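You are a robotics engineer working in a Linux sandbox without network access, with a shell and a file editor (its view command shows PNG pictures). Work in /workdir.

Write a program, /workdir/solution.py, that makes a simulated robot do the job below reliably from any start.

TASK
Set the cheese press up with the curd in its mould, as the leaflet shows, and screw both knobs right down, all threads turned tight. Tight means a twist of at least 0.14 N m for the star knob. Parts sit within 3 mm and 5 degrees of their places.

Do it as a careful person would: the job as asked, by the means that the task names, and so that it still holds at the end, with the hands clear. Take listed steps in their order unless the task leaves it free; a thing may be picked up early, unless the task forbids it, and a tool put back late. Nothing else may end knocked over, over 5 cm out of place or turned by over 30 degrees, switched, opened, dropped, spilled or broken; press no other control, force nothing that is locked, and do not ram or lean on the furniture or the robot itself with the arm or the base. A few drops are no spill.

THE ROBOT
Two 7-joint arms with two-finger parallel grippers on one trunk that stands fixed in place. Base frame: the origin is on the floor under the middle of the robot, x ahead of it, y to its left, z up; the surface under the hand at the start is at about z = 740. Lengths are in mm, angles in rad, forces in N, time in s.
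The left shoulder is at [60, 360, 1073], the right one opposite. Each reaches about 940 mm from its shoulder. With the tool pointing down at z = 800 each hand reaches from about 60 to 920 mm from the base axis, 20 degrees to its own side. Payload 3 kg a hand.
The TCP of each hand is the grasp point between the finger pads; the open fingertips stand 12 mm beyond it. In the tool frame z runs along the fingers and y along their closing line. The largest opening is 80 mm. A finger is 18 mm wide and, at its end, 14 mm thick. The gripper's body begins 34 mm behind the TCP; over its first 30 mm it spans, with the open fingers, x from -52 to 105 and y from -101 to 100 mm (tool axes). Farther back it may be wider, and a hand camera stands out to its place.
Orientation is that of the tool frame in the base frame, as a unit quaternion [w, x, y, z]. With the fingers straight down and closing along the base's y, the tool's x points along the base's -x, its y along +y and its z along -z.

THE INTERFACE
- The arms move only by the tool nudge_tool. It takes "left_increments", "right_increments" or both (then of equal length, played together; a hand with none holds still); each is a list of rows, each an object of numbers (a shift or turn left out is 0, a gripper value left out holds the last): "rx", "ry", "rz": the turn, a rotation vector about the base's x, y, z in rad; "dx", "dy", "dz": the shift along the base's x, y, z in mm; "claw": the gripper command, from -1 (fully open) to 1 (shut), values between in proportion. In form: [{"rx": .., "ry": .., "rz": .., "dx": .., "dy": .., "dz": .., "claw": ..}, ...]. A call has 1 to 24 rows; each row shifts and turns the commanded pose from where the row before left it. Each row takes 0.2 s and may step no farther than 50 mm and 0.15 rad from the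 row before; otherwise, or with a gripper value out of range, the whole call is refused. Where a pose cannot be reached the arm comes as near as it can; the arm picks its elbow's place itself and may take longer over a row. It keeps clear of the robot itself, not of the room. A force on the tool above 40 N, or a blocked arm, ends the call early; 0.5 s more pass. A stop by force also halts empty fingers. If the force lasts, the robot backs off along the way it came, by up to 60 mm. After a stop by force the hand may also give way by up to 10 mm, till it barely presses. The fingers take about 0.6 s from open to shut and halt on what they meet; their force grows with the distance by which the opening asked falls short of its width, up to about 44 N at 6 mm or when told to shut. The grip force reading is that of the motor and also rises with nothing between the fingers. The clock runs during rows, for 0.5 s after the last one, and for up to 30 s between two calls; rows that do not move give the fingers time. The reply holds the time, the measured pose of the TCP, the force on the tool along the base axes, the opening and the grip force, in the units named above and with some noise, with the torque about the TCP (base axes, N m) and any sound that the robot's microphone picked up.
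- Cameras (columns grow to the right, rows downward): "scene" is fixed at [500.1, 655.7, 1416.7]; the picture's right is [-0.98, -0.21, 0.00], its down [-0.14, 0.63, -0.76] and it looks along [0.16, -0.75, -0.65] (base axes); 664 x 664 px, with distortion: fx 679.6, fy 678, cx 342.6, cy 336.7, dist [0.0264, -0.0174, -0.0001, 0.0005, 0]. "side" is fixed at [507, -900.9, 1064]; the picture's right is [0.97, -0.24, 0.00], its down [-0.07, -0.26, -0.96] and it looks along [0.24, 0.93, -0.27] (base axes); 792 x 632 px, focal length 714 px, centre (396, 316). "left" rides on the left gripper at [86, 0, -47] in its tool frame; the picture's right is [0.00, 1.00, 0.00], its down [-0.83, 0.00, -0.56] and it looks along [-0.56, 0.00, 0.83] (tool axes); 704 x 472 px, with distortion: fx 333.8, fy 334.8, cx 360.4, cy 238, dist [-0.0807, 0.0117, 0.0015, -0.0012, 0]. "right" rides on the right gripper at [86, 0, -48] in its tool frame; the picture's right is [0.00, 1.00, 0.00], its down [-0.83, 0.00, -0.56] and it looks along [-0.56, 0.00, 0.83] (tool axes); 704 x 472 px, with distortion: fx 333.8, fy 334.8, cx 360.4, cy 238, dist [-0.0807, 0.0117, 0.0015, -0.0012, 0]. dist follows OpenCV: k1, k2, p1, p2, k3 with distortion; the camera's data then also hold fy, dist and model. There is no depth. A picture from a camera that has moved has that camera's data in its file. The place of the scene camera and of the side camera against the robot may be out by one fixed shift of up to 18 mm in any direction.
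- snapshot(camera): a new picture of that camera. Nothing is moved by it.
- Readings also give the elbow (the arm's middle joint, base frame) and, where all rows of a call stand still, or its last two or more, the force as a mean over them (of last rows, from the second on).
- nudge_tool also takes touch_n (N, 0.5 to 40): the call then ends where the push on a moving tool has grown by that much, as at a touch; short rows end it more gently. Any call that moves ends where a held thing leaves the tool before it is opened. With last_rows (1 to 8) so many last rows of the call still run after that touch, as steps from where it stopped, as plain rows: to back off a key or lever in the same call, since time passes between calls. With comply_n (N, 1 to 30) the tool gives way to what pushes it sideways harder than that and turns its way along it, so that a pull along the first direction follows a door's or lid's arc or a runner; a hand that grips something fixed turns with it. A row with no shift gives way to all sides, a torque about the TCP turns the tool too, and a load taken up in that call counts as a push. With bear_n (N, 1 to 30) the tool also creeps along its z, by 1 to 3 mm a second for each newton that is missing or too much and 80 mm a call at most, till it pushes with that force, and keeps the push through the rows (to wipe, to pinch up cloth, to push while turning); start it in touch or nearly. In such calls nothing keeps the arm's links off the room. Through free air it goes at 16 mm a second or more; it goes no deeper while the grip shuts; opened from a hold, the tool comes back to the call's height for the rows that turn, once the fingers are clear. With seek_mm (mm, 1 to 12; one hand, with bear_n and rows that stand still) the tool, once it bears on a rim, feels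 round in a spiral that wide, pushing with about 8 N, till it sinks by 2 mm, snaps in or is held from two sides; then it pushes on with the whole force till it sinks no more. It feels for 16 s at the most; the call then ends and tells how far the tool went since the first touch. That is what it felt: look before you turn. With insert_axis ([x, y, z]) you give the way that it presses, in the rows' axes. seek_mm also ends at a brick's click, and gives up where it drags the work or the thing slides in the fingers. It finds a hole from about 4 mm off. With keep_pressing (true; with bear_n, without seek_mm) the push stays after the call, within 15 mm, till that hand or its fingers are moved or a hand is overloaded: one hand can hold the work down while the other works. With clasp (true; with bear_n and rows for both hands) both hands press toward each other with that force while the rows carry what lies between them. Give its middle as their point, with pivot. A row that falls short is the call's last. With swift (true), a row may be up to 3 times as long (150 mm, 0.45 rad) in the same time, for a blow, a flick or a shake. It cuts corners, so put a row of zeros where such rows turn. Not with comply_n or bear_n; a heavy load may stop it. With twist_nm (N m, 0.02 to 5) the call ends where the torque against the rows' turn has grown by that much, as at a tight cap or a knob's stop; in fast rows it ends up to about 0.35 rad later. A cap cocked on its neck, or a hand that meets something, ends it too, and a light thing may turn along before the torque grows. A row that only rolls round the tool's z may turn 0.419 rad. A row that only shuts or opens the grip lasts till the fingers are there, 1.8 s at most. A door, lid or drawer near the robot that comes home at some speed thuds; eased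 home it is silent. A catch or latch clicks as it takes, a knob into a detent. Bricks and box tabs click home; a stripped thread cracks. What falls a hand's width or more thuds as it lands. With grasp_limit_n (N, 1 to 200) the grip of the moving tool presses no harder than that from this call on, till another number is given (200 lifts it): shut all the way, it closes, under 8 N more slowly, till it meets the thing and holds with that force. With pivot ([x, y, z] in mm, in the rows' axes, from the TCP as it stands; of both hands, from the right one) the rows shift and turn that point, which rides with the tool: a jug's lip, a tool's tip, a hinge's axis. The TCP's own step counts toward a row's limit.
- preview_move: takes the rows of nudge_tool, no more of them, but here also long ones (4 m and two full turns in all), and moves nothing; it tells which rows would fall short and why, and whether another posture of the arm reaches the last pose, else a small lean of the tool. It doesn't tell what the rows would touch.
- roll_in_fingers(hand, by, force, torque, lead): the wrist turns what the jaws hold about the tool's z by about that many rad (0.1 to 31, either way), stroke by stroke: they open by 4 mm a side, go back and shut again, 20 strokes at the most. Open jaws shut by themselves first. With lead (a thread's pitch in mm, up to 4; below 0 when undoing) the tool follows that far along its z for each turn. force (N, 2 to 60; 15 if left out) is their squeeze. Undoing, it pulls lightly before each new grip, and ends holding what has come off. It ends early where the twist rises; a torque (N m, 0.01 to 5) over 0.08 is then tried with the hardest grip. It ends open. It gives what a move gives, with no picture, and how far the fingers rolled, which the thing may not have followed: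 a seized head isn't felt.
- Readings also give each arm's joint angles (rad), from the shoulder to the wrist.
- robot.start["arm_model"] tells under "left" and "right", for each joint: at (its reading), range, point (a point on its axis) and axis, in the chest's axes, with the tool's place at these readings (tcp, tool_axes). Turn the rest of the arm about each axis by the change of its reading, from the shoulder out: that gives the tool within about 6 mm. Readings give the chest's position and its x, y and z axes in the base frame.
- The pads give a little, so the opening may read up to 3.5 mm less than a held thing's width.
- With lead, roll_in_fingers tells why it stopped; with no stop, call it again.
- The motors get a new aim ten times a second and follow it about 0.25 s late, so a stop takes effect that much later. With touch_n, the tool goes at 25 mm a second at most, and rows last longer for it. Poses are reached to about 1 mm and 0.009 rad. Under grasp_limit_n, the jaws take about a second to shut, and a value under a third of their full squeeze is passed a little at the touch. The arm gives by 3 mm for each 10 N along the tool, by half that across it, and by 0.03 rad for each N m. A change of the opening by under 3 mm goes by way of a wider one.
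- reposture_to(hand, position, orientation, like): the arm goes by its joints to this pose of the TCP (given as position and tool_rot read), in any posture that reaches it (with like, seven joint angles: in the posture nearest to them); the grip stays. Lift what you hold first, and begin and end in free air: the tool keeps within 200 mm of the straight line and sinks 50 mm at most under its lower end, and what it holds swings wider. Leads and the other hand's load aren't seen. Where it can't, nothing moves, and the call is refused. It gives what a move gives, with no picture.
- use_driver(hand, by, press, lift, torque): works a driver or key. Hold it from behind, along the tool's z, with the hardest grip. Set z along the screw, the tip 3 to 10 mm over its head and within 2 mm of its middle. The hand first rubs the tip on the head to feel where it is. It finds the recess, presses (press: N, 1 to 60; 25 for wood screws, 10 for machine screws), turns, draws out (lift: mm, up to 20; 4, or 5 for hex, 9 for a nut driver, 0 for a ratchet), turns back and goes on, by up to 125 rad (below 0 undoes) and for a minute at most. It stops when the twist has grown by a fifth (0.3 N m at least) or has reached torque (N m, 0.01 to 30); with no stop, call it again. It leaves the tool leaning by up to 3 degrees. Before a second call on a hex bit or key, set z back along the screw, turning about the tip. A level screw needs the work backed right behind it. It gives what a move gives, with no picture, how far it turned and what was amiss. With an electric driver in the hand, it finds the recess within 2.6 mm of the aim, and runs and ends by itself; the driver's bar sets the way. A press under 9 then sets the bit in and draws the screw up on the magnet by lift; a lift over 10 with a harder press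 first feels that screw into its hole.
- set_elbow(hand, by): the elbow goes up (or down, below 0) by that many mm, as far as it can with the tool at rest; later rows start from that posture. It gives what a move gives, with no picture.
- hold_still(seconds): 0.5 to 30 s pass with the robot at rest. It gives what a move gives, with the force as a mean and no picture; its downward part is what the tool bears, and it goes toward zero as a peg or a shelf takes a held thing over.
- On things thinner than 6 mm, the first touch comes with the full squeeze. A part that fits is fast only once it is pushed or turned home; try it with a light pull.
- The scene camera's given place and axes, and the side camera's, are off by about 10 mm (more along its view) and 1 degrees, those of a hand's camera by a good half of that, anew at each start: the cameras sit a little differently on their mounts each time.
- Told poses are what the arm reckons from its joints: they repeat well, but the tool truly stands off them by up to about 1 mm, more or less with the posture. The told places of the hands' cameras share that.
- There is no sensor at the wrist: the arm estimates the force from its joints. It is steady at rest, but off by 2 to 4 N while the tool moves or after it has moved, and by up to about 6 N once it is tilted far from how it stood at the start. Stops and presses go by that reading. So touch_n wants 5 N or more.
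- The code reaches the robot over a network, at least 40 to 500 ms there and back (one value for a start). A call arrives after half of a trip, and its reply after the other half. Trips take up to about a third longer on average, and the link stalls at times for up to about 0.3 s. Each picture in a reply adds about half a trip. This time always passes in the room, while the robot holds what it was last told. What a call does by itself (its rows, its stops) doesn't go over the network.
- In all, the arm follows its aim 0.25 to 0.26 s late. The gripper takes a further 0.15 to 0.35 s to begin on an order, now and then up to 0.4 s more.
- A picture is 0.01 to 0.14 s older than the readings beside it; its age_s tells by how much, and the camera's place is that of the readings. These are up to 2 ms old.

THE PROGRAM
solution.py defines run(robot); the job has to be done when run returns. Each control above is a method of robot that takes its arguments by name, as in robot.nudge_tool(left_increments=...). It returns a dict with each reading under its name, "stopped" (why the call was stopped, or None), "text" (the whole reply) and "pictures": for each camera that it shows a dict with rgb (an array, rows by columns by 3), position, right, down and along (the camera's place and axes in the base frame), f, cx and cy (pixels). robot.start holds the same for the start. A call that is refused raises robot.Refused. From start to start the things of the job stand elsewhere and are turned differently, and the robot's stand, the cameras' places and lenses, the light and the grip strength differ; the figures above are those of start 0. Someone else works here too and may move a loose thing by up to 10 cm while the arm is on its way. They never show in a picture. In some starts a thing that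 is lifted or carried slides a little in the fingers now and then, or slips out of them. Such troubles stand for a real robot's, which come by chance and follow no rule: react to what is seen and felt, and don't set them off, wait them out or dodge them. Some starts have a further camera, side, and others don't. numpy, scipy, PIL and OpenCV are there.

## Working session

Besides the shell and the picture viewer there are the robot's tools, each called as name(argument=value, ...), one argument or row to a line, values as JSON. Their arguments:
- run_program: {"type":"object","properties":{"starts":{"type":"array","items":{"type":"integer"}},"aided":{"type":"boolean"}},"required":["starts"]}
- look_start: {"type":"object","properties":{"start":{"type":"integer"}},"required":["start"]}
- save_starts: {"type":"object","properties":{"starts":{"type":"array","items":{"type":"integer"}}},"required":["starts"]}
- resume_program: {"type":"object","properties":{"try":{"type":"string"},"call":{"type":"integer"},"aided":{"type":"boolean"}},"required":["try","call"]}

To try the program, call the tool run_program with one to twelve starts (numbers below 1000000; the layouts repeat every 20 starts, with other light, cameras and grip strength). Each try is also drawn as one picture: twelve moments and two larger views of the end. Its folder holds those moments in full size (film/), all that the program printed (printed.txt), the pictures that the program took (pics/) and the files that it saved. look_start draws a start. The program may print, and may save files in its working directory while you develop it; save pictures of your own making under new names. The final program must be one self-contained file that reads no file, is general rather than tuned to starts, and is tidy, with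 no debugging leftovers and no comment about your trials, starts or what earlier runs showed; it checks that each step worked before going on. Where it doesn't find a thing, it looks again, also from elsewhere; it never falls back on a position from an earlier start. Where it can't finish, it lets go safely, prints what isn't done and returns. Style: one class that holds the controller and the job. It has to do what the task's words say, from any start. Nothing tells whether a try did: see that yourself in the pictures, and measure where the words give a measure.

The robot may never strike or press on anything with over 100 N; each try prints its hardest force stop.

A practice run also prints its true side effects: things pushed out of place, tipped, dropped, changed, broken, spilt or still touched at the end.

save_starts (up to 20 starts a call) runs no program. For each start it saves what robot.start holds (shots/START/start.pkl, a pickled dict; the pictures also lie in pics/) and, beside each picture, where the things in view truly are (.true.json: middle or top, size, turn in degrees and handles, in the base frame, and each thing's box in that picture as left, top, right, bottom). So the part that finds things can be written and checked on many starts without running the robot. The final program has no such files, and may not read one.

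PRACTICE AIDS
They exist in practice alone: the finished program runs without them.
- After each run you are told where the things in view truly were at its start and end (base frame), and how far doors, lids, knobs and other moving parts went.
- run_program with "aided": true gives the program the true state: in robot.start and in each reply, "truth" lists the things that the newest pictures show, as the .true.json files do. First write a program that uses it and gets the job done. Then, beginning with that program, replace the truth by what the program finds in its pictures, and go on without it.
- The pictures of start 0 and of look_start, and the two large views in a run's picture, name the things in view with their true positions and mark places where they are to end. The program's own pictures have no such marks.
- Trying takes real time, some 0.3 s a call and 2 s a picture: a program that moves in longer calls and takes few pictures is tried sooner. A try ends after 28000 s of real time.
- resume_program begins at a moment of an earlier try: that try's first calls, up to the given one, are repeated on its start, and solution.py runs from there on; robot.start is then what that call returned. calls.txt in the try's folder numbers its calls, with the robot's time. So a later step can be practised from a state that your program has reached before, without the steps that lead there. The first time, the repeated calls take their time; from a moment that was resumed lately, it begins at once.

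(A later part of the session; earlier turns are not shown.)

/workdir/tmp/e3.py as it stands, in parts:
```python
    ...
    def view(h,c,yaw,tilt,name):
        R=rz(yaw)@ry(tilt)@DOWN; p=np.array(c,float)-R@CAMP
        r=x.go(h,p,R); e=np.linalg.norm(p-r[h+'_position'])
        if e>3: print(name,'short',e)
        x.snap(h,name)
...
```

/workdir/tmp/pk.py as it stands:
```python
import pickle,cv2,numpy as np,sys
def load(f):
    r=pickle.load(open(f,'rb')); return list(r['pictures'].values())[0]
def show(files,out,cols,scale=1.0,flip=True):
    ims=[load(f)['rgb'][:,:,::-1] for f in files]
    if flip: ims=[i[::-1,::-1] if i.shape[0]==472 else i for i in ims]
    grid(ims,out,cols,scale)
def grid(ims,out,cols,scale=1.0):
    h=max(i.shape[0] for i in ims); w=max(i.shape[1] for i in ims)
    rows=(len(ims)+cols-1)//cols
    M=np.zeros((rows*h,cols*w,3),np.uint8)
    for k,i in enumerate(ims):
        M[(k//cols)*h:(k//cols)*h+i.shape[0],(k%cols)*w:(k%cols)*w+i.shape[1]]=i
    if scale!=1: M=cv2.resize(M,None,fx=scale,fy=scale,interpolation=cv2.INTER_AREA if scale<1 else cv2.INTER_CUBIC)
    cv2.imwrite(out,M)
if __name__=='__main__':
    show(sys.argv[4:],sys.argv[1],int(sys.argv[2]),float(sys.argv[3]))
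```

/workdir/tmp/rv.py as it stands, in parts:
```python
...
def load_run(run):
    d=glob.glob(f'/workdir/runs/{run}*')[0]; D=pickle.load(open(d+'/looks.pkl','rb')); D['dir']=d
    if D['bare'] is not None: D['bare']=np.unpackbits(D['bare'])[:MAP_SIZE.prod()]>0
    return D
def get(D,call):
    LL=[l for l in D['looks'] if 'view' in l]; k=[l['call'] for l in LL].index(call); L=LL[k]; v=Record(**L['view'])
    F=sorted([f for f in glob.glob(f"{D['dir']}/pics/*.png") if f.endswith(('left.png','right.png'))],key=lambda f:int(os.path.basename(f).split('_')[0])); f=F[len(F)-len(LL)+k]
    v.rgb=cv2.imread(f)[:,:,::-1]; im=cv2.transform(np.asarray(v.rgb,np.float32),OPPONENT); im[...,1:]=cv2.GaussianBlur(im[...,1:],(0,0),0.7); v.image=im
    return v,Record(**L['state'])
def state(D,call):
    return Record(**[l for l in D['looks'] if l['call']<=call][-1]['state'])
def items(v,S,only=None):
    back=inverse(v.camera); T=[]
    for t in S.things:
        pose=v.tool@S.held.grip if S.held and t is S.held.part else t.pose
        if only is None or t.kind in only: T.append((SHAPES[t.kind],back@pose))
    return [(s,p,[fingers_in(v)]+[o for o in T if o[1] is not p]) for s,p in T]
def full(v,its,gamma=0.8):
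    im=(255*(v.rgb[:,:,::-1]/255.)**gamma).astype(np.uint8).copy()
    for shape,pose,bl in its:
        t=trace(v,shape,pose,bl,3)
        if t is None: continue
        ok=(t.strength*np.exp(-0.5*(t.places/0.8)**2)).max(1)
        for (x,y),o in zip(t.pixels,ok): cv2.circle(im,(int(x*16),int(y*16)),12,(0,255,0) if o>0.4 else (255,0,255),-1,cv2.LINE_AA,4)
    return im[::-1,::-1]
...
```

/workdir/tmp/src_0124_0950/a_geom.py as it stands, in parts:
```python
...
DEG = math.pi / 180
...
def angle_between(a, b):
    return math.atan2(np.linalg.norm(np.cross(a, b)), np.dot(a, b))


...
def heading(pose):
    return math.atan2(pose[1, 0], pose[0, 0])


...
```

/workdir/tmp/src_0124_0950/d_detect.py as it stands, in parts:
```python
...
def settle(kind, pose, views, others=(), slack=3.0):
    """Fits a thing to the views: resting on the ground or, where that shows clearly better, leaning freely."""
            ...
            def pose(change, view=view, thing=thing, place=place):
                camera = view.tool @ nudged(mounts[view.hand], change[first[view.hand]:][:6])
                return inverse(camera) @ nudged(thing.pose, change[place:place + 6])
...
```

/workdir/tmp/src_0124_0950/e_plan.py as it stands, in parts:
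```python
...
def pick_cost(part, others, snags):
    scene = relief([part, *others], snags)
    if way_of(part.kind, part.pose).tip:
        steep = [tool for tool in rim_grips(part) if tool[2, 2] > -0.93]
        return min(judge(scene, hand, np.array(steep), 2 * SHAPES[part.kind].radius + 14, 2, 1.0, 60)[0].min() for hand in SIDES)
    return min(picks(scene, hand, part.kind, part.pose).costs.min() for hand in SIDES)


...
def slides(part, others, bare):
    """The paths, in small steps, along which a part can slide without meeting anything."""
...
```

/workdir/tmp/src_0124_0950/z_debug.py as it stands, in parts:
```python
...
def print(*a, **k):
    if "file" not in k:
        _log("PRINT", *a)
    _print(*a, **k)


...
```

```bash
cd /workdir && export OMP_NUM_THREADS=1 && cat > tmp/c156.py <<'E'
from rv import *
import dev
D=load_run('027_start156')
print([l['call'] for l in D['looks'] if 'view' in l and 260<l['call']<280])
v,S=get(D,273)
bar=[t for t in S.things if t.kind=='oak bar'][0]; others=[t for t in S.things if t is not bar]
print(bar.pose[:3,3],[ (t.kind,t.pose[:3,3].round(1),heading(t.pose)/DEG) for t in others if 'board' in t.kind])
G=settle.__globals__; fw=G['fit_widely']
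def spy(sights,spread,*a):
    r=fw(sights,spread,*a); p=sights[0].view.camera@sights[0].pose(np.zeros(6)); q=sights[0].view.camera@sights[0].pose(r[0])
    print('  seed',p[:3,3].round(1),round(angle_between(p[:3,2],Z)/DEG,1),spread.round(3),'->',q[:3,3].round(1),round(angle_between(q[:3,2],Z)/DEG,1),round(r[1],2)); return r
G['fit_widely']=spy
t=settle('oak bar',bar.pose,[v],others)
G['fit_widely']=fw
S.things=[Record(kind='oak bar',pose=t.pose)]; a=full(v,items(v,S)); S.things=[bar]; b=full(v,items(v,S))
grid([a,b],'tmp/m1.png',2,1.0)
S=state(D,406); bar=[t for t in S.things if t.kind=='oak bar'][0]; others=[t for t in S.things if t is not bar]
print('pick',pick_cost(bar,others,[]),len(slides(bar,others,D['bare'])),[p[-1][:2,3].tolist() for p in slides(bar,others,D['bare'])][:30])
E
python3 tmp/c156.py
```

```text
[263, 273]
[ 847.387 -315.05   747.981] [('square board', array([750.3, 229.7, 739.2]), -0.14367419667705336), ('peg board', array([ 697.8, -312.2,  742.1]), 88.1119996316814)]
  seed [ 843.8 -315.   744.2] 11.9 [3.   3.   1.2  0.03 0.03 0.06] -> [ 845.  -315.1  748.4] 7.5 0.76
  seed [ 849.5 -317.1  740. ] 0.0 [3.    3.    0.7   0.003 0.003 0.06 ] -> [ 847.9 -321.5  740. ] 0.1 0.44Traceback (most recent call last):
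  File "/workdir/tmp/c156.py", line 17, in <module>
    S=state(D,406); bar=[t for t in S.things if t.kind=='oak bar'][0]; others=[t for t in S.things if t is not bar]
                        ~~~~~~~~~~~~~~~~~~~~~~~~~~~~~~~~~~~~~~~~~~^^^
IndexError: list index out of range
```

View /workdir/tmp/m1.png

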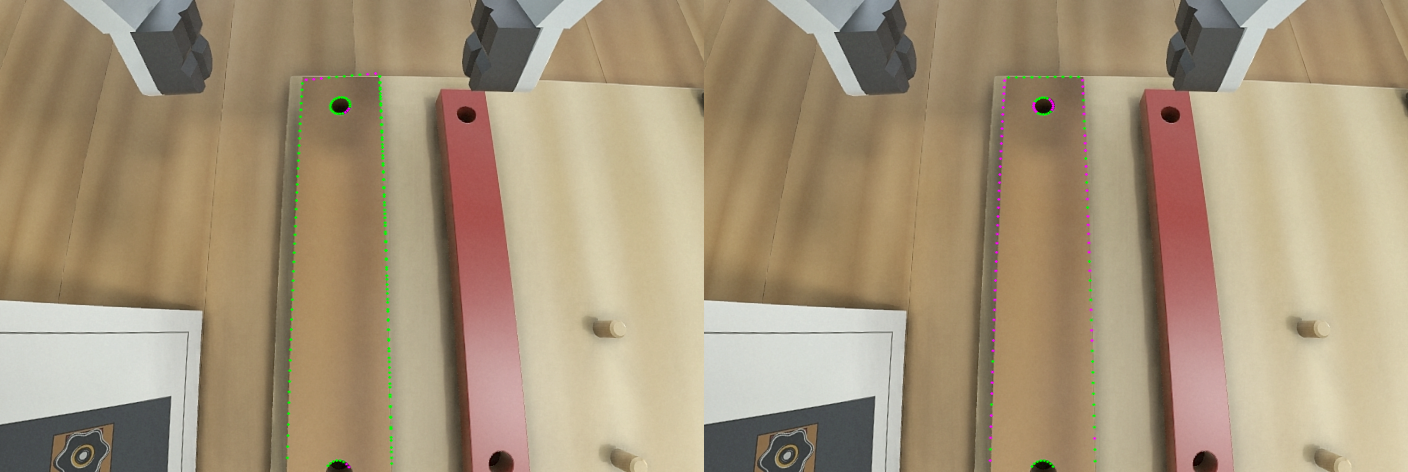

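```bash
cd /workdir && grep -E "board" runs/027_start156/log.txt | head -22 | cut -c1-150;  for r in runs/027_*; do echo "$(basename $r) $(grep -E '^\[[0-9]+\]     (square|peg) board \[' $r/log.txt | head -2 | sed -E 's/^\[[0-9]+\] +//; s/ t[0-9.]+//' | tr '\n' '|' | tr -s ' ')"; done
```

```text
[37]     settle square board n8 [748.3 228.2 739.7] h-0.3 t0.3 0.61 0.51
[37]     settle square board n8 [783.6 228.  739.4] h-0.4 t0.3 0.41 0.53
[37]     settle square board n8 [718.3 228.5 739.8] h-0.3 t0.3 0.42 0.40
[37]     settle square board n8 [748.4 283.4 740.7] h-0.2 t0.6 0.38 0.28
[37]     settle square board n8 [ 677.3 -300.7  740.4] h-1.5 t0.5 0.30 0.41
[37]     settle square board n8 [ 704.2 -301.9  739.5] h-1.8 t0.4 0.28 0.41
[37]     settle square board n8 [748.3 190.6 739. ] h-0.4 t0.1 0.37 0.49
[37]     settle square board n8 [748.7 258.4 738.9] h-0.3 t0.2 0.35 0.45
[37]     settle peg board n8 [ 697.8 -312.2  742.1] h88.1 t0.1 0.47 0.53
[37]     settle peg board n8 [ 746.4 -313.7  742. ] h88.1 t0.1 0.47 0.49
[37]     settle peg board n8 [738.4 223.7 740. ] h-0.4 t0.1 0.39 0.45
[37]     settle peg board n8 [ 671.6 -311.5  741.8] h88.3 t0.2 0.46 0.50
[37]     settle peg board n8 [ 779.8 -314.9  741.5] h88.1 t0.4 0.43 0.47
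[37]     settle peg board n8 [ 642.3 -310.3  739.9] h88.3 t1.1 0.43 0.54
[37]     settle peg board n8 [758.3 224.1 739.1] h-0.6 t0.5 0.40 0.45
[37]     settle peg board n8 [ 727.  -298.   740.5] h-1.5 t0.2 0.34 0.47
[37]     sure square board [748.3 228.2 739.7] h-0.3 t0.3 0.61 0.51 True
[37]     sure peg board [ 697.8 -312.2  742.1] h88.1 t0.1 0.47 0.53 True
[37]     square board [750.3 229.7 739.2] h-0.1 t0.0 0.61 0.51
[37]     peg board [ 697.8 -312.2  742.1] h88.1 t0.1 0.47 0.53
027_start141 square board [753.6 253.3 739.7] h-2.7 0.79 0.37|peg board [ 750.3 -315.4 740.4] h-90.0 0.72 0.53|
027_start142 square board [760.7 263.2 739.5] h2.6 0.72 0.48|peg board [ 749.7 -315.4 739.1] h-90.0 0.83 0.66|
027_start144 square board [747.9 260.9 739.3] h-4.0 0.71 0.59|peg board [ 750.6 -316. 739.7] h-90.0 0.81 0.68|
027_start146 square board [752.2 210. 739.1] h-3.5 0.68 0.68|peg board [ 759.7 -341.2 739.8] h-90.5 0.73 0.64|
027_start147 square board [753.9 343.5 739.9] h-0.0 0.46 0.56|peg board [ 750.1 -215.4 739.5] h-90.0 0.64 0.55|
027_start148 square board [749.6 294.2 739.2] h0.0 0.74 0.49|peg board [ 749.4 -265.5 738.9] h-90.0 0.76 0.56|
027_start149 square board [750. 244. 739.3] h0.0 0.73 0.48|peg board [ 749.7 -315.8 739.2] h-90.0 0.79 0.57|
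027_start153 square board [756.2 363.7 739.8] h-2.7 0.74 0.57|peg board [ 749.4 -215.5 739.1] h-90.0 0.77 0.66|
027_start154 square board [730.2 446.9 739.9] h4.9 0.66 0.57|peg board [ 749.8 -115.2 739.1] h-90.0 0.58 0.65|
027_start155 square board [750.3 333.4 739.5] h-1.5 0.76 0.60|peg board [ 750.5 -214.6 739.3] h-90.0 0.77 0.64|
027_start156 square board [750.3 229.7 739.2] h-0.1 0.61 0.51|peg board [ 697.8 -312.2 742.1] h88.1 0.47 0.53|
027_start157 square board [749.9 245.5 739.4] h0.0 0.81 0.69|peg board [ 749.8 -314.6 738.7] h-90.0 0.80 0.63|
```

```bash
cd /workdir && awk '/== \(.collar/{f=1} f' runs/027_start154/log.txt | grep -vE "fit_standing|fit_held|shut|let go" | cut -c1-250 | head -70; grep -n "base was not" -B14 runs/027_start154/log.txt | cut -c1-200 | head -40
```

```text
[553] == ('collar', -80.0) held=False t=960.4 cpu=179
[553]     plan_move collar left cost inf lean -24 open 42 spot None
[553]     plan_tow None
[553]     plan_clearing None
[553] PRINT Setback: the collar is not where it was
[553] == ('collar', -80.0) held=False t=960.4 cpu=195
[553]   search collar
[570]     settle collar n4 [873.4  19.8 739.3] h0.0 t0.1 0.77 0.22
[570]     settle collar n4 [869.9  31.5 750.7] h-103.0 t90.0 0.45 0.24
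[570]     settle collar n4 [867.3  31.4 751.9] h-83.4 t89.9 0.49 0.23
[570]     settle collar n4 [ 664.4 -256.9  750.2] h-91.1 t89.9 0.43 0.13
[570]     settle collar n4 [ 618.6 -119.9  772.1] h-4.4 t90.0 0.54 0.07
[570]     settle collar n4 [ 661.5 -254.9  751.9] h136.1 t90.0 0.43 0.12
[570]     settle collar n4 [ 659.2 -239.4  753.1] h-0.6 t90.0 0.33 0.04
[570]     settle collar n4 [863.7  29.4 752. ] h-34.9 t89.9 0.49 0.26
[570]     sure collar [873.4  19.8 739.3] h0.0 t0.1 0.77 0.22 True
[570]     sure collar [863.7  29.4 752. ] h-34.9 t89.9 0.49 0.26 True
[570]     sure collar [ 664.4 -256.9  750.2] h-91.1 t89.9 0.43 0.13 True
[570]     detect_anyhow collar n4 [873.4  19.8 739.3] h0.0 t0.1 0.77 0.22; [ 664.4 -256.9  750.2] h-91.1 t89.9 0.43 0.13
[578]     settle collar n2 [873.1  20.1 740.6] h0.0 t0.0 0.78 0.26
[578]     settle collar n2 [873.1  20.1 740.6] h-0.0 t0.0 0.78 0.26
[578]     settle collar n2 [865.3  26.5 751.3] h140.5 t90.1 0.39 0.32
[578]     settle collar n2 [862.   20.8 752.7] h175.5 t90.0 0.42 0.34
[578]     settle collar n2 [ 662.3 -245.   751.2] h-16.5 t90.0 0.50 0.02
[578]     settle collar n2 [ 672.2 -243.9  758.3] h-102.7 t90.0 0.43 0.02
[578]     settle collar n2 [ 668.2 -260.5  750.4] h-104.3 t90.0 0.51 0.01
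[578]     sure collar [873.1  20.1 740.6] h-0.0 t0.0 0.78 0.26 True
[578]     sure collar [862.   20.8 752.7] h175.5 t90.0 0.42 0.34 True
[578]     sure collar [ 662.3 -245.   751.2] h-16.5 t90.0 0.50 0.02 False
[578]     detect_anyhow collar n2 [873.1  20.1 740.6] h-0.0 t0.0 0.78 0.26; [ 662.3 -245.   751.2] h-16.5 t90.0 0.50 0.02
[578]     confirm collar [873.1  20.1 740.6] h0.0 t0.0 0.78 0.26
[578]     sure collar [873.1  20.1 740.6] h0.0 t0.0 0.78 0.26 True
[578] == ('collar', -80.0) held=False t=1014.0 cpu=204
[578]     plan_move collar left cost inf lean -24 open 42 spot None
[578]     plan_tow None
[578]     plan_clearing None
[578] PRINT Setback: the collar is not where it was
[578] == ('collar', -80.0) held=False t=1014.0 cpu=220
[578]   search collar
[594]     settle collar n4 [873.2  20.  740. ] h0.0 t0.1 0.82 0.23
[594]     settle collar n4 [ 660.6 -264.5  751.2] h115.1 t90.1 0.57 0.34
[594]     settle collar n4 [861.8  18.7 751.7] h-2.4 t90.0 0.50 0.25
[594]     settle collar n4 [868.3  29.7 750.9] h-78.8 t90.0 0.43 0.23
[594]     settle collar n4 [ 614.9 -120.2  774.1] h11.1 t90.0 0.45 0.08
[594]     settle collar n4 [868.4  19.3 749. ] h95.0 t90.0 0.44 0.18
[594]     settle collar n4 [ 782.3 -186.7  773.2] h96.9 t90.0 0.52 0.02
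[594]     sure collar [873.2  20.  740. ] h0.0 t0.1 0.82 0.23 True
[594]     sure collar [861.8  18.7 751.7] h-2.4 t90.0 0.50 0.25 True
[594]     sure collar [ 614.9 -120.2  774.1] h11.1 t90.0 0.45 0.08 False
[594]     detect_anyhow collar n4 [873.2  20.  740. ] h0.0 t0.1 0.82 0.23; [ 614.9 -120.2  774.1] h11.1 t90.0 0.45 0.08
[602]     settle collar n2 [872.9  20.1 740.8] h0.0 t0.0 0.80 0.25
[602]     settle collar n2 [872.9  20.1 740.8] h0.0 t0.0 0.80 0.25
[602]     settle collar n2 [866.6  28.5 752.1] h123.9 t90.0 0.41 0.29
[602]     settle collar n2 [861.1  20.3 753.7] h-0.2 t90.0 0.44 0.30
[602]     settle collar n2 [ 629.6 -121.9  758.9] h156.5 t90.1 0.50 0.01
[602]     settle collar n2 [ 668.6 -259.8  750.7] h-104.8 t90.0 0.46 0.02
[602]     settle collar n2 [ 608.3 -146.7  750.3] h-29.4 t89.9 0.41 0.01
[602]     settle collar n2 [ 668.2 -247.7  751.3] h14.4 t90.0 0.42 0.05
[602]     sure collar [872.9  20.1 740.8] h0.0 t0.0 0.80 0.25 True
[602]     sure collar [861.1  20.3 753.7] h-0.2 t90.0 0.44 0.30 True
[602]     sure collar [ 668.2 -247.7  751.3] h14.4 t90.0 0.42 0.05 False
[602]     detect_anyhow collar n2 [872.9  20.1 740.8] h0.0 t0.0 0.80 0.25; [ 668.2 -247.7  751.3] h14.4 t90.0 0.42 0.05
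[602]     confirm collar [872.9  20.1 740.8] h0.0 t0.0 0.80 0.25
[602]     sure collar [872.9  20.1 740.8] h0.0 t0.0 0.80 0.25 True
[602] == ('collar', -80.0) held=False t=1069.8 cpu=230
[602]     plan_move collar left cost inf lean -24 open 42 spot None
[602]     plan_tow None
[602]     plan_clearing None
[602] PRINT Setback: the collar is not where it was
[602] == ('collar', -80.0) held=False t=1069.8 cpu=247
94-[89]   short left [  0.6   0.7 -12.6][0.1 0.1 0. ] goal [ 848.3  188.1 1002. ] stretch [687.01] roll [0.24] q [0.145, 0.834, 0.127, 1.082, -0.164, 1.025, 0.283]
95-[91]     fit_standing base n1 0.60 [-4.53 -0.86  0.26][-0.  -0.   0.5]
96-[91] == ('tray', 0) held=False t=200.7 cpu=92
97-[91]   gather
98-[91]     plan_clearing None
99-[91]     plan_tow left 80.0 cost 0.0 [-33.77  75.94   0.  ][  0.    0.  -34.5]
100-[91]   tow
101-[97]     fit_standing base n1 0.29 [-0.35 -0.62 -0.27][-0.   0.   0.1]
102-[97]     fit_standing base n1 0.31 [ 5.62 -7.   -0.67][-0.  -0.   6.2]
103-[97]   search base
104-[114]     settle base n4 [767.  166.  740.8] h16.0 t0.1 0.76 0.68
105-[114]     sure base [767.  166.  740.8] h16.0 t0.1 0.76 0.68 True
106-[114]     detect_anyhow base n4 [767.  166.  740.8] h16.0 t0.1 0.76 0.68
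107-[114]     sure base [767.  166.  740.8] h16.0 t0.1 0.76 0.68 True
108:[114] PRINT Setback: the base was not where it had been
```

```bash
cd /workdir && sed -n 52,112p runs/027_start154/log.txt | cut -c1-190; grep -E "plan_|PRINT|==" runs/027_start154/log.txt | sed -n 22,70p | cut -c1-160;  grep -n "base was not" -B22 runs/027_start141/log.txt | cut -c1-200 | head -40
```

```text
[37]     collar [876.9  59.2 740. ] h0.0 t0.3 0.60 0.23
[37]     knob [ 794.2 -190.2  747.4] h-8.2 t0.0 0.66 0.40
[37]     knob [ 622.2 -130.1  747.6] h-28.5 t0.1 0.65 0.39
[37]     left [-5.27  4.06  4.93][-0.4  0.5 -0.4]
[37]     right [ 0.28 -2.54  3.9 ][-0.3  0.   0.1]
[37] == ('tray', 0) held=False t=50.9 cpu=37
[37]   gather
[37]     plan_clearing None
[37]     plan_tow None
[37]     plan_clearing pusher left [570. 360. 740.] h0.0 t0.0
[46]     settle pusher n1 [614.3 142.4 741.2] h-0.0 t0.0 0.68 0.28
[46]     fit_standing pusher n1 0.68 [0. 0. 0.][-0.  0. -0.]
[49]     settle pusher n2 [614.4 142.5 740.9] h-0.0 t0.0 0.70 0.23
[49]     fit_standing pusher n1 0.72 [-0.  0. -0.][-0. -0. -0.]
[51]     shut w 35.3 g 20.9
[54]     fit_held pusher 0.66 [-0.37  0.15  0.25][-0.2  0.1  0. ]
[54] == ('tray', 0) held=True t=104.5 cpu=58
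[55]   put_aside
[60]     fit_held pusher 0.70 [ 0.03 -0.09  0.02][ 0.1  0.1 -0. ]
[61]   ! nudge_tool stopped in row 7 (left hand): the force on the tool changed by as much as was asked; the commanded pose now lies on the row's line, as far along as the tool got [] [570.8
[61]     let go [-191.7 -206.1   -0.7] h112.4 t0.2 F [-0.1, -1.6, 3.1]
[63] == ('tray', 0) held=False t=121.8 cpu=59
[63]   gather
[63]     plan_clearing None
[63]     plan_tow left 80.0 cost 0.1 [-68.42  11.96  -0.07][  0.    0.  -29.5]
[63]   tow
[69]     fit_standing base n1 0.79 [-0.21 -0.06  0.67][-0.1 -0.  -0.1]
[69]     fit_rod_tops 0.79 [-0.41  0.15  0.53][-0. -0. -0.]
[69]     fit_rod_tops 0.78 [-0.56  0.19  0.84][-0. -0. -0.]
[71]     shut w 7.6 g 21.1
[75]   short left [-2.9 -2.2 -8. ][0.4 0.2 0. ] goal [657.9 106.7 996.1] stretch [552.37] roll [-0.18] q [0.127, 0.344, 0.298, 1.873, -0.113, 0.841, -0.087]
[77]     fit_standing base n1 0.34 [ 3.93  2.21 -0.09][-0.  0. -0.]
[77]     fit_standing base n1 0.79 [ 9.54 -6.29 -0.78][-0.   0.  -3.6]
[77] == ('tray', 0) held=False t=165.0 cpu=78
[77]   gather
[77]     plan_clearing None
[77]     plan_tow left -80.0 cost 0.6 [ 67.12 -18.18   0.  ][  0.    0.  -24.7]
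[77]   tow
[83]     fit_standing base n1 0.74 [-0.17  0.46  0.32][-0. -0.  0.]
[83]     fit_rod_tops 0.73 [-0.33 -0.07  0.1 ][0. 0. 0.]
[83]     fit_rod_tops 0.72 [-0.42  0.45  0.33][0. 0. 0.]
[85]     shut w 7.6 g 21.0
[89]   short left [  0.6   0.7 -12.6][0.1 0.1 0. ] goal [ 848.3  188.1 1002. ] stretch [687.01] roll [0.24] q [0.145, 0.834, 0.127, 1.082, -0.164, 1.025, 0.283]
[91]     fit_standing base n1 0.60 [-4.53 -0.86  0.26][-0.  -0.   0.5]
[91] == ('tray', 0) held=False t=200.7 cpu=92
[91]   gather
[91]     plan_clearing None
[91]     plan_tow left 80.0 cost 0.0 [-33.77  75.94   0.  ][  0.    0.  -34.5]
[91]   tow
[97]     fit_standing base n1 0.29 [-0.35 -0.62 -0.27][-0.   0.   0.1]
[97]     fit_standing base n1 0.31 [ 5.62 -7.   -0.67][-0.  -0.   6.2]
[97]   search base
[114]     settle base n4 [767.  166.  740.8] h16.0 t0.1 0.76 0.68
[114]     sure base [767.  166.  740.8] h16.0 t0.1 0.76 0.68 True
[114]     detect_anyhow base n4 [767.  166.  740.8] h16.0 t0.1 0.76 0.68
[114]     sure base [767.  166.  740.8] h16.0 t0.1 0.76 0.68 True
[114] PRINT Setback: the base was not where it had been
[114] == ('tray', 0) held=False t=232.3 cpu=103
[114]   gather
[114]     plan_clearing None
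[114]     plan_tow left 80.0 cost 0.0 [-36.84  49.81   0.  ][  0.    0.  -22.5]
[143] == ('tray', 0) held=True t=292.4 cpu=112
[146] PRINT Setback: the left arm was stopped: stopped in row 1 (left hand): the held thing left the tool; the commanded pose is now the measured one
[146] == ('tray', 0) held=True t=296.8 cpu=112
[148] PRINT Setback: the collar is not where it was
[148] == ('tray', 0) held=False t=299.1 cpu=112
[175] == ('tray', 0) held=False t=345.5 cpu=119
[175]     plan_move tray left cost 3.1 lean 10 open 17 spot None
[190] == ('tray', 0) held=True t=370.4 cpu=122
[207] == ('mould', 0) held=False t=399.3 cpu=126
[207]     plan_move mould left cost 0.0 lean -0 open 80 spot None
[221] == ('mould', 0) held=True t=417.8 cpu=128
[238] == ('curd', 0) held=False t=441.8 cpu=131
[238]     plan_move curd left cost 2.5 lean -0 open 74 spot None
[253] == ('curd', 0) held=True t=464.9 cpu=132
[268] == ('follower', 0) held=False t=487.6 cpu=135
[268]     plan_move follower left cost 0.3 lean -0 open 36 spot None
[282] == ('follower', 0) held=True t=510.6 cpu=137
[300] == ('pusher', 0) held=False t=535.5 cpu=139
[300]     plan_move pusher left cost 0.0 lean -0 open 55.6 spot None
[314] == ('pusher', 0) held=True t=553.3 cpu=141
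[329] == ('oak bar', 0) held=False t=574.2 cpu=143
[329]     plan_move oak bar left cost inf lean -24 open 70 spot None
[329]     plan_drag right [-60. -90.]
[346] == ('oak bar', 0) held=False t=615.2 cpu=147
[346]     plan_move oak bar right cost 8.4 lean -0 open 70 spot [590. 120. 740.] h120.0 t0.0
[360] == ('oak bar', 0) held=True t=636.5 cpu=150
[369] == ('oak bar', 0) held=False t=652.9 cpu=150
[369]     plan_move oak bar left cost 4.4 lean 12 open 49 spot None
[386] == ('oak bar', 0) held=True t=686.5 cpu=152
[405] == ('spring', -80.0) held=False t=714.7 cpu=154
[405]     plan_move spring left cost 1.1 lean 6 open 35.6 spot None
[419] == ('spring', -80.0) held=True t=732.6 cpu=156
[436] == ('spring', 80.0) held=False t=762.0 cpu=158
[436]     plan_move spring right cost 4.2 lean 24 open 35.6 spot None
[449] PRINT Setback: the spring is not where it was
[449] == ('spring', 80.0) held=False t=786.6 cpu=160
[475] == ('spring', 80.0) held=False t=831.8 cpu=170
[475]     plan_move spring right cost 4.1 lean 24 open 35.6 spot None
[489] == ('spring', 80.0) held=True t=856.8 cpu=172
[505] == ('red bar', 0) held=False t=884.9 cpu=174
[505]     plan_move red bar left cost 0.0 lean -0 open 54 spot None
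[523] == ('red bar', 0) held=True t=917.2 cpu=175
[553] == ('collar', -80.0) held=False t=960.4 cpu=179
[553]     plan_move collar left cost inf lean -24 open 42 spot None
[553]     plan_tow None
[553]     plan_clearing None
[553] PRINT Setback: the collar is not where it was
[553] == ('collar', -80.0) held=False t=960.4 cpu=195
[578] == ('collar', -80.0) held=False t=1014.0 cpu=204
344-[437]     settle knob n1 [ 593.7 -146.4  739.6] h-24.2 t0.1 0.69 0.28
345-[437]     fit_standing knob n1 0.69 [-0.  0. -0.][-0.  0.  0.]
346-[440]     settle knob n2 [ 593.9 -146.4  739.2] h-24.1 t0.0 0.72 0.30
347-[440]     fit_standing knob n1 0.73 [-0.  0. -0.][-0. -0.  0.]
348-[442]     shut w 34.4 g 26.1
349-[445]     fit_held knob 0.73 [ 0.34 -0.   -0.77][ 0.2  0.1 -0.3]
350-[445] == ('knob', -80.0) held=True t=736.4 cpu=98
351-[446]   insert
352-[450]   reposture left [ 0.13  0.84  0.56  1.13 -0.49  1.21 -2.33] -> [ 0.47  0.77  0.    1.14 -0.06  1.15 -2.52] want [ 0.48  0.76  0.    1.14 -0.06  1.15 -2.52] dt 1.8 [-0.45 -0.39 -0.37]
353-[452]     fit_held knob 0.73 [-0.22 -0.07  0.05][ 0.3 -0.4  0.1]
354-[452]     fit_standing base n1 0.32 [0.16 0.04 0.05][-0.  0. -0.]
355-[452]     fit_standing base n1 0.38 [-8.69  9.22 -0.63][ 0.1 -0.   5.7]
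356-[452]   search base
357-[457]     fit_held knob 0.73 [ 0.17  0.1  -0.02][-0.2  0.3 -0.1]
358-[461]     fit_held knob 0.75 [-0.11 -0.03  0.02][-0.  -0.1  0.1]
359-[465]     fit_held knob 0.74 [0.04 0.   0.  ][0.  0.1 0.1]
360-[468]   reposture left [ 0.12  0.72 -0.54  1.2   0.25  1.59 -0.39] -> [-0.23  0.66 -0.01  1.2  -0.06  1.58 -0.23] want [-0.23  0.66  0.    1.2  -0.07  1.57 -0.22] dt 1.7 [-0.32  0.4  -0.31]
361-[470]     fit_held knob 0.72 [-0.04 -0.    0.01][ 0.  -0.1 -0.1]
362-[470]     settle base n4 [669.1  12.4 740.4] h-25.0 t0.2 0.56 0.40
363-[470]     sure base [669.1  12.4 740.4] h-25.0 t0.2 0.56 0.40 True
364-[470]     detect_anyhow base n4 [669.1  12.4 740.4] h-25.0 t0.2 0.56 0.40
365-[470]     sure base [669.1  12.4 740.4] h-25.0 t0.2 0.56 0.40 True
366:[470] PRINT Setback: the base was not where it had been
```

```bash
cd /workdir && grep -n "forearm on" -B32 -A75 runs/027_start149/log.txt | grep -vE "fit_standing (pusher|follower)|settle|sure" | cut -c1-215 | head -120
```

```text
220-[249]     detect_anyhow pusher n2 [672.7  81.4 758.6] h110.3 t90.1 0.33 0.63; [777.8 -32.7 740.9] h0.0 t0.0 0.29 0.36; [ 809.4 -177.6  757.9] h164.7 t90.0 0.25 0.65
221-[249]     confirm pusher [760.6 -35.9 758.2] h12.0 t90.0 0.81 0.52
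223-[249] == ('pusher', 0) held=False t=432.3 cpu=83
224-[249]     plan_righting pusher [760.6 -35.9 758.2] h12.0 t90.0 cost inf 
225-[249]     plan_tow right -80.0 cost 0.0 [-134.51   12.8     0.  ][ 0.   0.  40.4]
226-[249]   tow
227-[255]     fit_standing base n1 0.82 [ 0.64  1.15 -0.3 ][-0.1  0.  -0.1]
228-[255]     fit_rod_tops 0.83 [-0.08  0.13  0.03][-0. -0.  0.]
229-[255]     fit_rod_tops 0.81 [0.39 1.23 0.1 ][-0. -0. -0.]
230-[257]     shut w 7.4 g 40.9
231-[261]   short right [ 0.3 -1.  -5.8][-0.3 -0.6 -0. ] goal [494.2  -3.1 994.1] stretch [491.34] roll [-0.32] q [0.583, 0.136, 0.106, 2.124, -0.016, 0.88, -0.29]
232-[263]     fit_standing base n1 0.40 [-3.93  1.93  0.77][-0.  -0.  -0.3]
233-[263]     fit_standing base n1 0.77 [ 5.05  8.94 -0.79][-0.   0.1  7.1]
234-[263] == ('pusher', 0) held=False t=479.9 cpu=100
235-[263]     plan_righting pusher [760.6 -35.9 758.2] h12.0 t90.0 cost inf 
236-[263]     plan_tow right 80.0 cost 0.0 [-22.74 -29.58   0.  ][  0.    0.  -16.3]
237-[263]   tow
238-[269]     fit_standing base n1 0.77 [ 0.06 -0.09  0.01][-0.1 -0.  -0.2]
239-[269]     fit_rod_tops 0.81 [ 0.42  0.7  -0.46][-0.  0.  0.]
240-[269]     fit_rod_tops 0.81 [ 0.42  0.44 -0.48][-0.  0.  0.]
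241-[271]     shut w 7.4 g 40.9
242-[274]   short right [-6.6  2.1 -7.5][1.  0.6 0.5] goal [ 605.  -122.2  994.6] stretch [521.68] roll [0.13] q [0.463, 0.213, -0.047, 2.019, 0.019, 0.909, 0.101]
243-[276]     fit_standing base n1 0.22 [-0.24 -0.61 -0.3 ][ 0.  -0.  -0.4]
244-[276]     fit_standing base n1 0.36 [15.57 -6.84 -0.43][0.  0.  3.8]
245-[276] == ('pusher', 0) held=False t=517.6 cpu=121
246-[276]     plan_righting pusher [760.6 -35.9 758.2] h12.0 t90.0 cost 10.8 left lean 40 spot [770. -40. 740.] h0.0 t0.0 stance [-6.5 -1.4 39.1] h-167.9 t157.6
249-[283] == ('pusher', 0) held=False t=547.3 cpu=132
250-[283]     plan_righting pusher [760.6 -35.9 758.2] h12.0 t90.0 cost 9.5 left lean -24 spot [730.  160.  747.7] h0.0 t0.0 stance [-6.5 -1.4 39.1] h-167.9 t157.6
251-[287]   reposture left [ 0.74  1.06 -0.35  1.12 -0.01  0.7   0.83] -> [ 0.53  1.03  0.    1.1  -0.42  0.74  1.02] want [ 0.53  1.03  0.    1.1  -0.42  0.74  1.01] dt 1.4 [ 0.02  0.31 -0.16]
256-[296]     shut w 34.0 g 40.7
257-[299]     fit_held pusher 0.83 [ 1.33 -0.28  0.56][-0.2  0.  -0.4]
258-[299] == ('pusher', 0) held=True t=581.0 cpu=143
259-[300]   put_aside
260-[305]     fit_held pusher 0.82 [ 0.    0.04 -0.  ][0.  0.1 0.1]
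261-[306]     let go [-12.  284.5  49.2] h-78.6 t157.4 F [1.2, -0.3, 2.9]
262-[309] == ('pusher', 0) held=False t=598.3 cpu=144
263-[309]   search pusher
264-[312]   reposture left [ 0.15  0.59  0.5   1.46 -0.03  1.32  0.96] -> [0.53 0.55 0.01 1.46 0.23 1.34 0.81] want [0.54 0.54 0.   1.46 0.24 1.34 0.81] dt 1.6 [0.51 0.34 0.19]
285-[327]     detect_anyhow pusher n4 [729.8 167.4 747.8] h0.0 t0.2 0.82 0.36; [ 792.3 -268.2  780.8] h0.2 t90.0 0.35 0.48; [ 805.  -281.4  765.1] h-0.4 t90.0 0.33 0.51; [ 637.3 -163.2  761.1] h-0.0 t0.1 0.28 0.41
307-[335]     detect_anyhow pusher n2 [729.6 167.  748.6] h0.0 t0.2 0.76 0.25; [639.9 112.3 764.6] h179.4 t90.3 0.32 0.65; [953.8 234.  756.5] h97.4 t90.0 0.23 0.56; [658.  38. 741.] h0.0 t0.1 0.18 0.76
308-[335]     confirm pusher [729.6 167.  748.6] h0.0 t0.1 0.76 0.25
310-[335] == ('pusher', 0) held=False t=637.7 cpu=155
311-[335]     plan_move pusher left cost 0.0 lean -0 open 55.6 spot None
316-[346]     shut w 35.4 g 41.6
317-[349]     fit_held pusher 0.79 [-0.17 -0.22  0.3 ][ 0.3 -0.1 -0. ]
318-[349] == ('pusher', 0) held=True t=659.0 cpu=156
319-[350]   insert
320-[354]     fit_held pusher 0.77 [ 0.13  0.08 -0.07][-0.1  0.1  0. ]
321-[354]     fit_standing base n1 0.24 [-0.3   1.93  0.03][-0.  -0.   0.3]
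322-[354]     fit_standing base n1 0.73 [12.97 12.42  1.41][ 0.   0.1 -7.4]
```

```bash
cd /workdir && grep -n "def fit_widely" -A24 src/c_vision.py; grep -n "forearm on" runs/027_start149/log.txt | cut -c1-60; awk '/== \(.oak bar/{f=1} /== \(.spring/{f=0} f' runs/027_start149/log.txt | grep -vE "settle|sure|fit_rod" | cut -c1-230 | head -90
```

```text
190:def fit_widely(sights, spread, tries, enough, reach=12):
191-    """Fits from several starting points, until one gives a good enough share. Gives the best."""
192-    seeds = np.random.default_rng(1).uniform(-1.8, 1.8, (tries, len(spread))) * spread
193-    best = None
194-    for seed in seeds * np.minimum(1, np.arange(tries) / 4)[:, None]:
195-        found = fit(sights, spread, reach, seed)
196-        if best is None or found[1] > best[1] + 0.02:
197-            best = found
198-        if best[1] >= enough:
199-            break
200-    return best
201-
202-
203-def pad_sight(view, mount, first=0):
204-    """The finger pads in a view; six parameters from the first on move the camera on its mount."""
205-    return Record(view=view, shape=pad_marks(view.opening), blockers=[], depends=range(first, first + 6),
206-                  pose=lambda change: inverse(nudged(mount, change[first:first + 6])))
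207-
208-
209-def mount_from_pads(views):
210-    """How a camera sits on its hand, by where it sees the finger pads."""
211-    sights, found = [pad_sight(view, CAMERA_MOUNT) for view in views], []
212-    for size, tries in ((5, 60), (9, 300), (15, 1200)):
213-        spread = np.array([size, 0.7 * size, size, 0.007, 0.007, 0.007])
214-        found.append(fit(sights, spread, 0, fit_widely(sights[::2], spread, tries, 0.85, 16)[0]))
247:[283]   ! nudge_tool stopped in row 5 (left hand): the a
248:[283] PRINT Setback: the left hand did not get through: 
[364] == ('oak bar', 0) held=False t=681.6 cpu=159
[364]     plan_move oak bar right cost 5.9 lean 6 open 70 spot None
[374]     fit_standing oak bar n1 0.87 [ 0. -0.  0.][-0.  0.  0.]
[377]     fit_standing oak bar n1 0.77 [-0.  0. -0.][ 0. -0.  0.]
[379]     shut w 39.6 g 40.7
[382]     fit_held oak bar 0.78 [10.12 -0.14  1.02][ 0.   0.4 -0.1]
[382] == ('oak bar', 0) held=True t=712.1 cpu=160
[383]   insert
[387]     fit_held oak bar 0.86 [-0.42  0.04 -0.12][ 0.  -0.2 -0.1]
[387]     fit_standing base n1 0.75 [ 0.53  1.05 -0.17][0.  0.1 0.1]
[391]     fit_held oak bar 0.84 [0.35 0.02 0.1 ][-0.   0.1  0. ]
[391]     fit_standing base n2 0.83 [-0.41 -0.13 -0.48][0.  0.1 0. ]
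[394]     fit_held oak bar 0.80 [-0.51 -0.01  1.86][-0. -0.  0.]
[394]     fit_standing base n3 0.83 [-0.26  0.07  0.05][0.  0.1 0. ]
[396]   ! nudge_tool stopped in row 5 (right hand): the force on the tool changed by as much as was asked; the commanded pose now lies on the row's line, as far along as the tool got [] [574.6, -65.1, 963.4] F [0.5, 0.8, 1.8] w 39
[399]     fit_held oak bar 0.81 [ 0.   -0.01 -0.06][0.  0.2 0. ]
[401]   ! nudge_tool stopped in row 5 (right hand): the force on the tool changed by as much as was asked; the commanded pose now lies on the row's line, as far along as the tool got [] [575.3, -64.8, 963.5] F [1.2, -0.5, 1.5] w 3
[404]     fit_held oak bar 0.81 [0.01 0.01 0.  ][-0.  0. -0.]
[406]   ! nudge_tool stopped in row 6 (right hand): the force on the tool changed by as much as was asked; the commanded pose now lies on the row's line, as far along as the tool got [] [574.0, -63.6, 963.5] F [1.5, 1.0, -0.1] w 3
[409]     fit_held oak bar 0.81 [0.   0.01 0.02][-0.  0. -0.]
[411]   ! nudge_tool stopped in row 6 (right hand): the force on the tool changed by as much as was asked; the commanded pose now lies on the row's line, as far along as the tool got [] [576.1, -65.8, 963.6] F [-0.1, 1.1, 0.9] w 3
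[414]     fit_held oak bar 0.82 [ 0.01  0.   -0.01][-0.  0. -0.]
[416]   ! nudge_tool stopped in row 6 (right hand): the force on the tool changed by as much as was asked; the commanded pose now lies on the row's line, as far along as the tool got [] [573.3, -62.4, 963.5] F [0.2, 0.4, 1.3] w 39
[419]     fit_held oak bar 0.80 [ 0.01 -0.02 -0.01][0. 0. 0.]
[421]   ! nudge_tool stopped in row 5 (right hand): the force on the tool changed by as much as was asked; the commanded pose now lies on the row's line, as far along as the tool got [] [576.8, -67.1, 963.7] F [-0.1, 1.8, 2.5] w 3
[424]     fit_held oak bar 0.82 [ 0.01  0.01 -0.02][-0.   0.1 -0. ]
[424] PRINT Setback: the oak bar does not go in
[424] == ('oak bar', 0) held=True t=760.5 cpu=165
[425]   insert
[429]     fit_held oak bar 0.83 [-0.02 -0.01 -0.02][ 0.  -0.1  0. ]
[429]     fit_standing base n1 0.78 [-0.15 -0.06 -0.09][-0.   0.   0.1]
[433]     fit_held oak bar 0.83 [-0.   -0.   -0.01][-0.   0.1  0. ]
[433]     fit_standing base n2 0.83 [-0.35 -0.    0.11][0.  0.1 0. ]
[436]     fit_held oak bar 0.82 [ 0.01 -0.    0.03][ 0. -0. -0.]
[436]     fit_standing base n3 0.83 [-0.31 -0.01  0.12][-0.   0.1  0. ]
[438]   ! nudge_tool stopped in row 4 (right hand): the force on the tool changed by as much as was asked; the commanded pose now lies on the row's line, as far along as the tool got [] [575.3, -64.5, 966.8] F [1.0, -0.2, 2.3] w 3
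[441]     fit_held oak bar 0.77 [0.13 0.01 3.34][ 0.  -0.1  0. ]
[443]   ! nudge_tool stopped in row 6 (right hand): the force on the tool changed by as much as was asked; the commanded pose now lies on the row's line, as far along as the tool got [] [575.6, -65.3, 967.0] F [0.7, 0.6, 1.5] w 39
[446]     fit_held oak bar 0.78 [-0.   -0.01 -0.02][-0.   0.1 -0. ]
[448]   ! nudge_tool stopped in row 5 (right hand): the force on the tool changed by as much as was asked; the commanded pose now lies on the row's line, as far along as the tool got [] [574.6, -63.9, 966.6] F [-0.5, 0.1, 0.8] w 3
[451]     fit_held oak bar 0.77 [-0.35  0.01 -0.03][ 0. -0.  0.]
[453]   ! nudge_tool stopped in row 6 (right hand): the force on the tool changed by as much as was asked; the commanded pose now lies on the row's line, as far along as the tool got [] [576.5, -65.9, 966.8] F [-0.8, 0.5, 1.6] w 3
[456]     fit_held oak bar 0.77 [ 0.33 -0.    0.01][-0.  -0.1  0. ]
[458]   ! nudge_tool stopped in row 6 (right hand): the force on the tool changed by as much as was asked; the commanded pose now lies on the row's line, as far along as the tool got [] [573.5, -62.1, 966.9] F [0.6, 0.9, 1.5] w 39
[461]     fit_held oak bar 0.78 [ 0.01 -0.    0.04][ 0.1 -0.   0. ]
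[463]   ! nudge_tool stopped in row 6 (right hand): the force on the tool changed by as much as was asked; the commanded pose now lies on the row's line, as far along as the tool got [] [577.8, -67.3, 966.8] F [-0.5, 1.3, 1.5] w 3
[466]     fit_held oak bar 0.77 [ 0.02 -0.01 -0.04][-0.   0.1 -0. ]
[466] PRINT Setback: the oak bar does not go in
[466] == ('oak bar', 0) held=True t=806.1 cpu=170
[467]   put_aside
[472]     fit_held oak bar 0.74 [-0.44  0.04 -0.09][-0.   0.2 -0. ]
[473]   ! nudge_tool stopped in row 8 (right hand): the force on the tool changed by as much as was asked; the commanded pose now lies on the row's line, as far along as the tool got [] [567.5, 189.6, 765.7] F [-0.4, 0.7, 2.0] w 3
[473]     let go [-172.7  165.1    4. ] h151.7 t0.3 F [-0.4, 0.7, 2.0]
[475] == ('oak bar', 0) held=False t=823.8 cpu=172
[475]     plan_move oak bar left cost 1.9 lean 12 open 70 spot None
[485]     fit_standing oak bar n1 0.67 [0. 0. 0.][ 0.  0. -0.]
[485] == ('oak bar', 0) held=False t=845.9 cpu=172
[485]     plan_move oak bar left cost 2.0 lean 12 open 70 spot None
[491]     fit_standing oak bar n1 0.84 [-0.  0.  0.][-0.  0. -0.]
[494]     fit_standing oak bar n1 0.81 [ 0. -0. -0.][-0. -0.  0.]
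[496]     shut w 39.6 g 41.0
[499]     fit_held oak bar 0.62 [-0.49 -0.13 -0.13][ 0.8  0.1 -0.2]
[499] == ('oak bar', 0) held=True t=861.1 cpu=173
[500]   insert
[504]     fit_held oak bar 0.69 [-0.16  0.03  0.24][-0.2 -0.  -0.1]
[504]     fit_standing base n1 0.72 [-0.42 -0.42  0.57][ 0.   0.1 -0.1]
[508]     fit_held oak bar 0.71 [ 0.15 -0.12 -0.02][ 0.6 -0.   0.1]
[508]     fit_standing base n2 0.72 [-0.2  -0.3  -0.91][-0.   0.   0.1]
[511]     fit_held oak bar 0.75 [-1.03  0.03  5.33][-0.5  1.5  0.1]
[511]     fit_standing base n3 0.74 [-0.27 -0.14  0.14][-0.   0.1  0. ]
[514]     let go [  0.4   0.  138. ] h-180.0 t0.2 F [0.7, 0.0, -1.2]
[515]   check_seated
[518]     fit_standing base n1 0.82 [-0.61 -0.19  0.29][-0.  0. -0.]
[518]     fit_standing oak bar n1 0.80 [ 0.9  -0.21  0.01][-0.1  0.2 -0.1]
```

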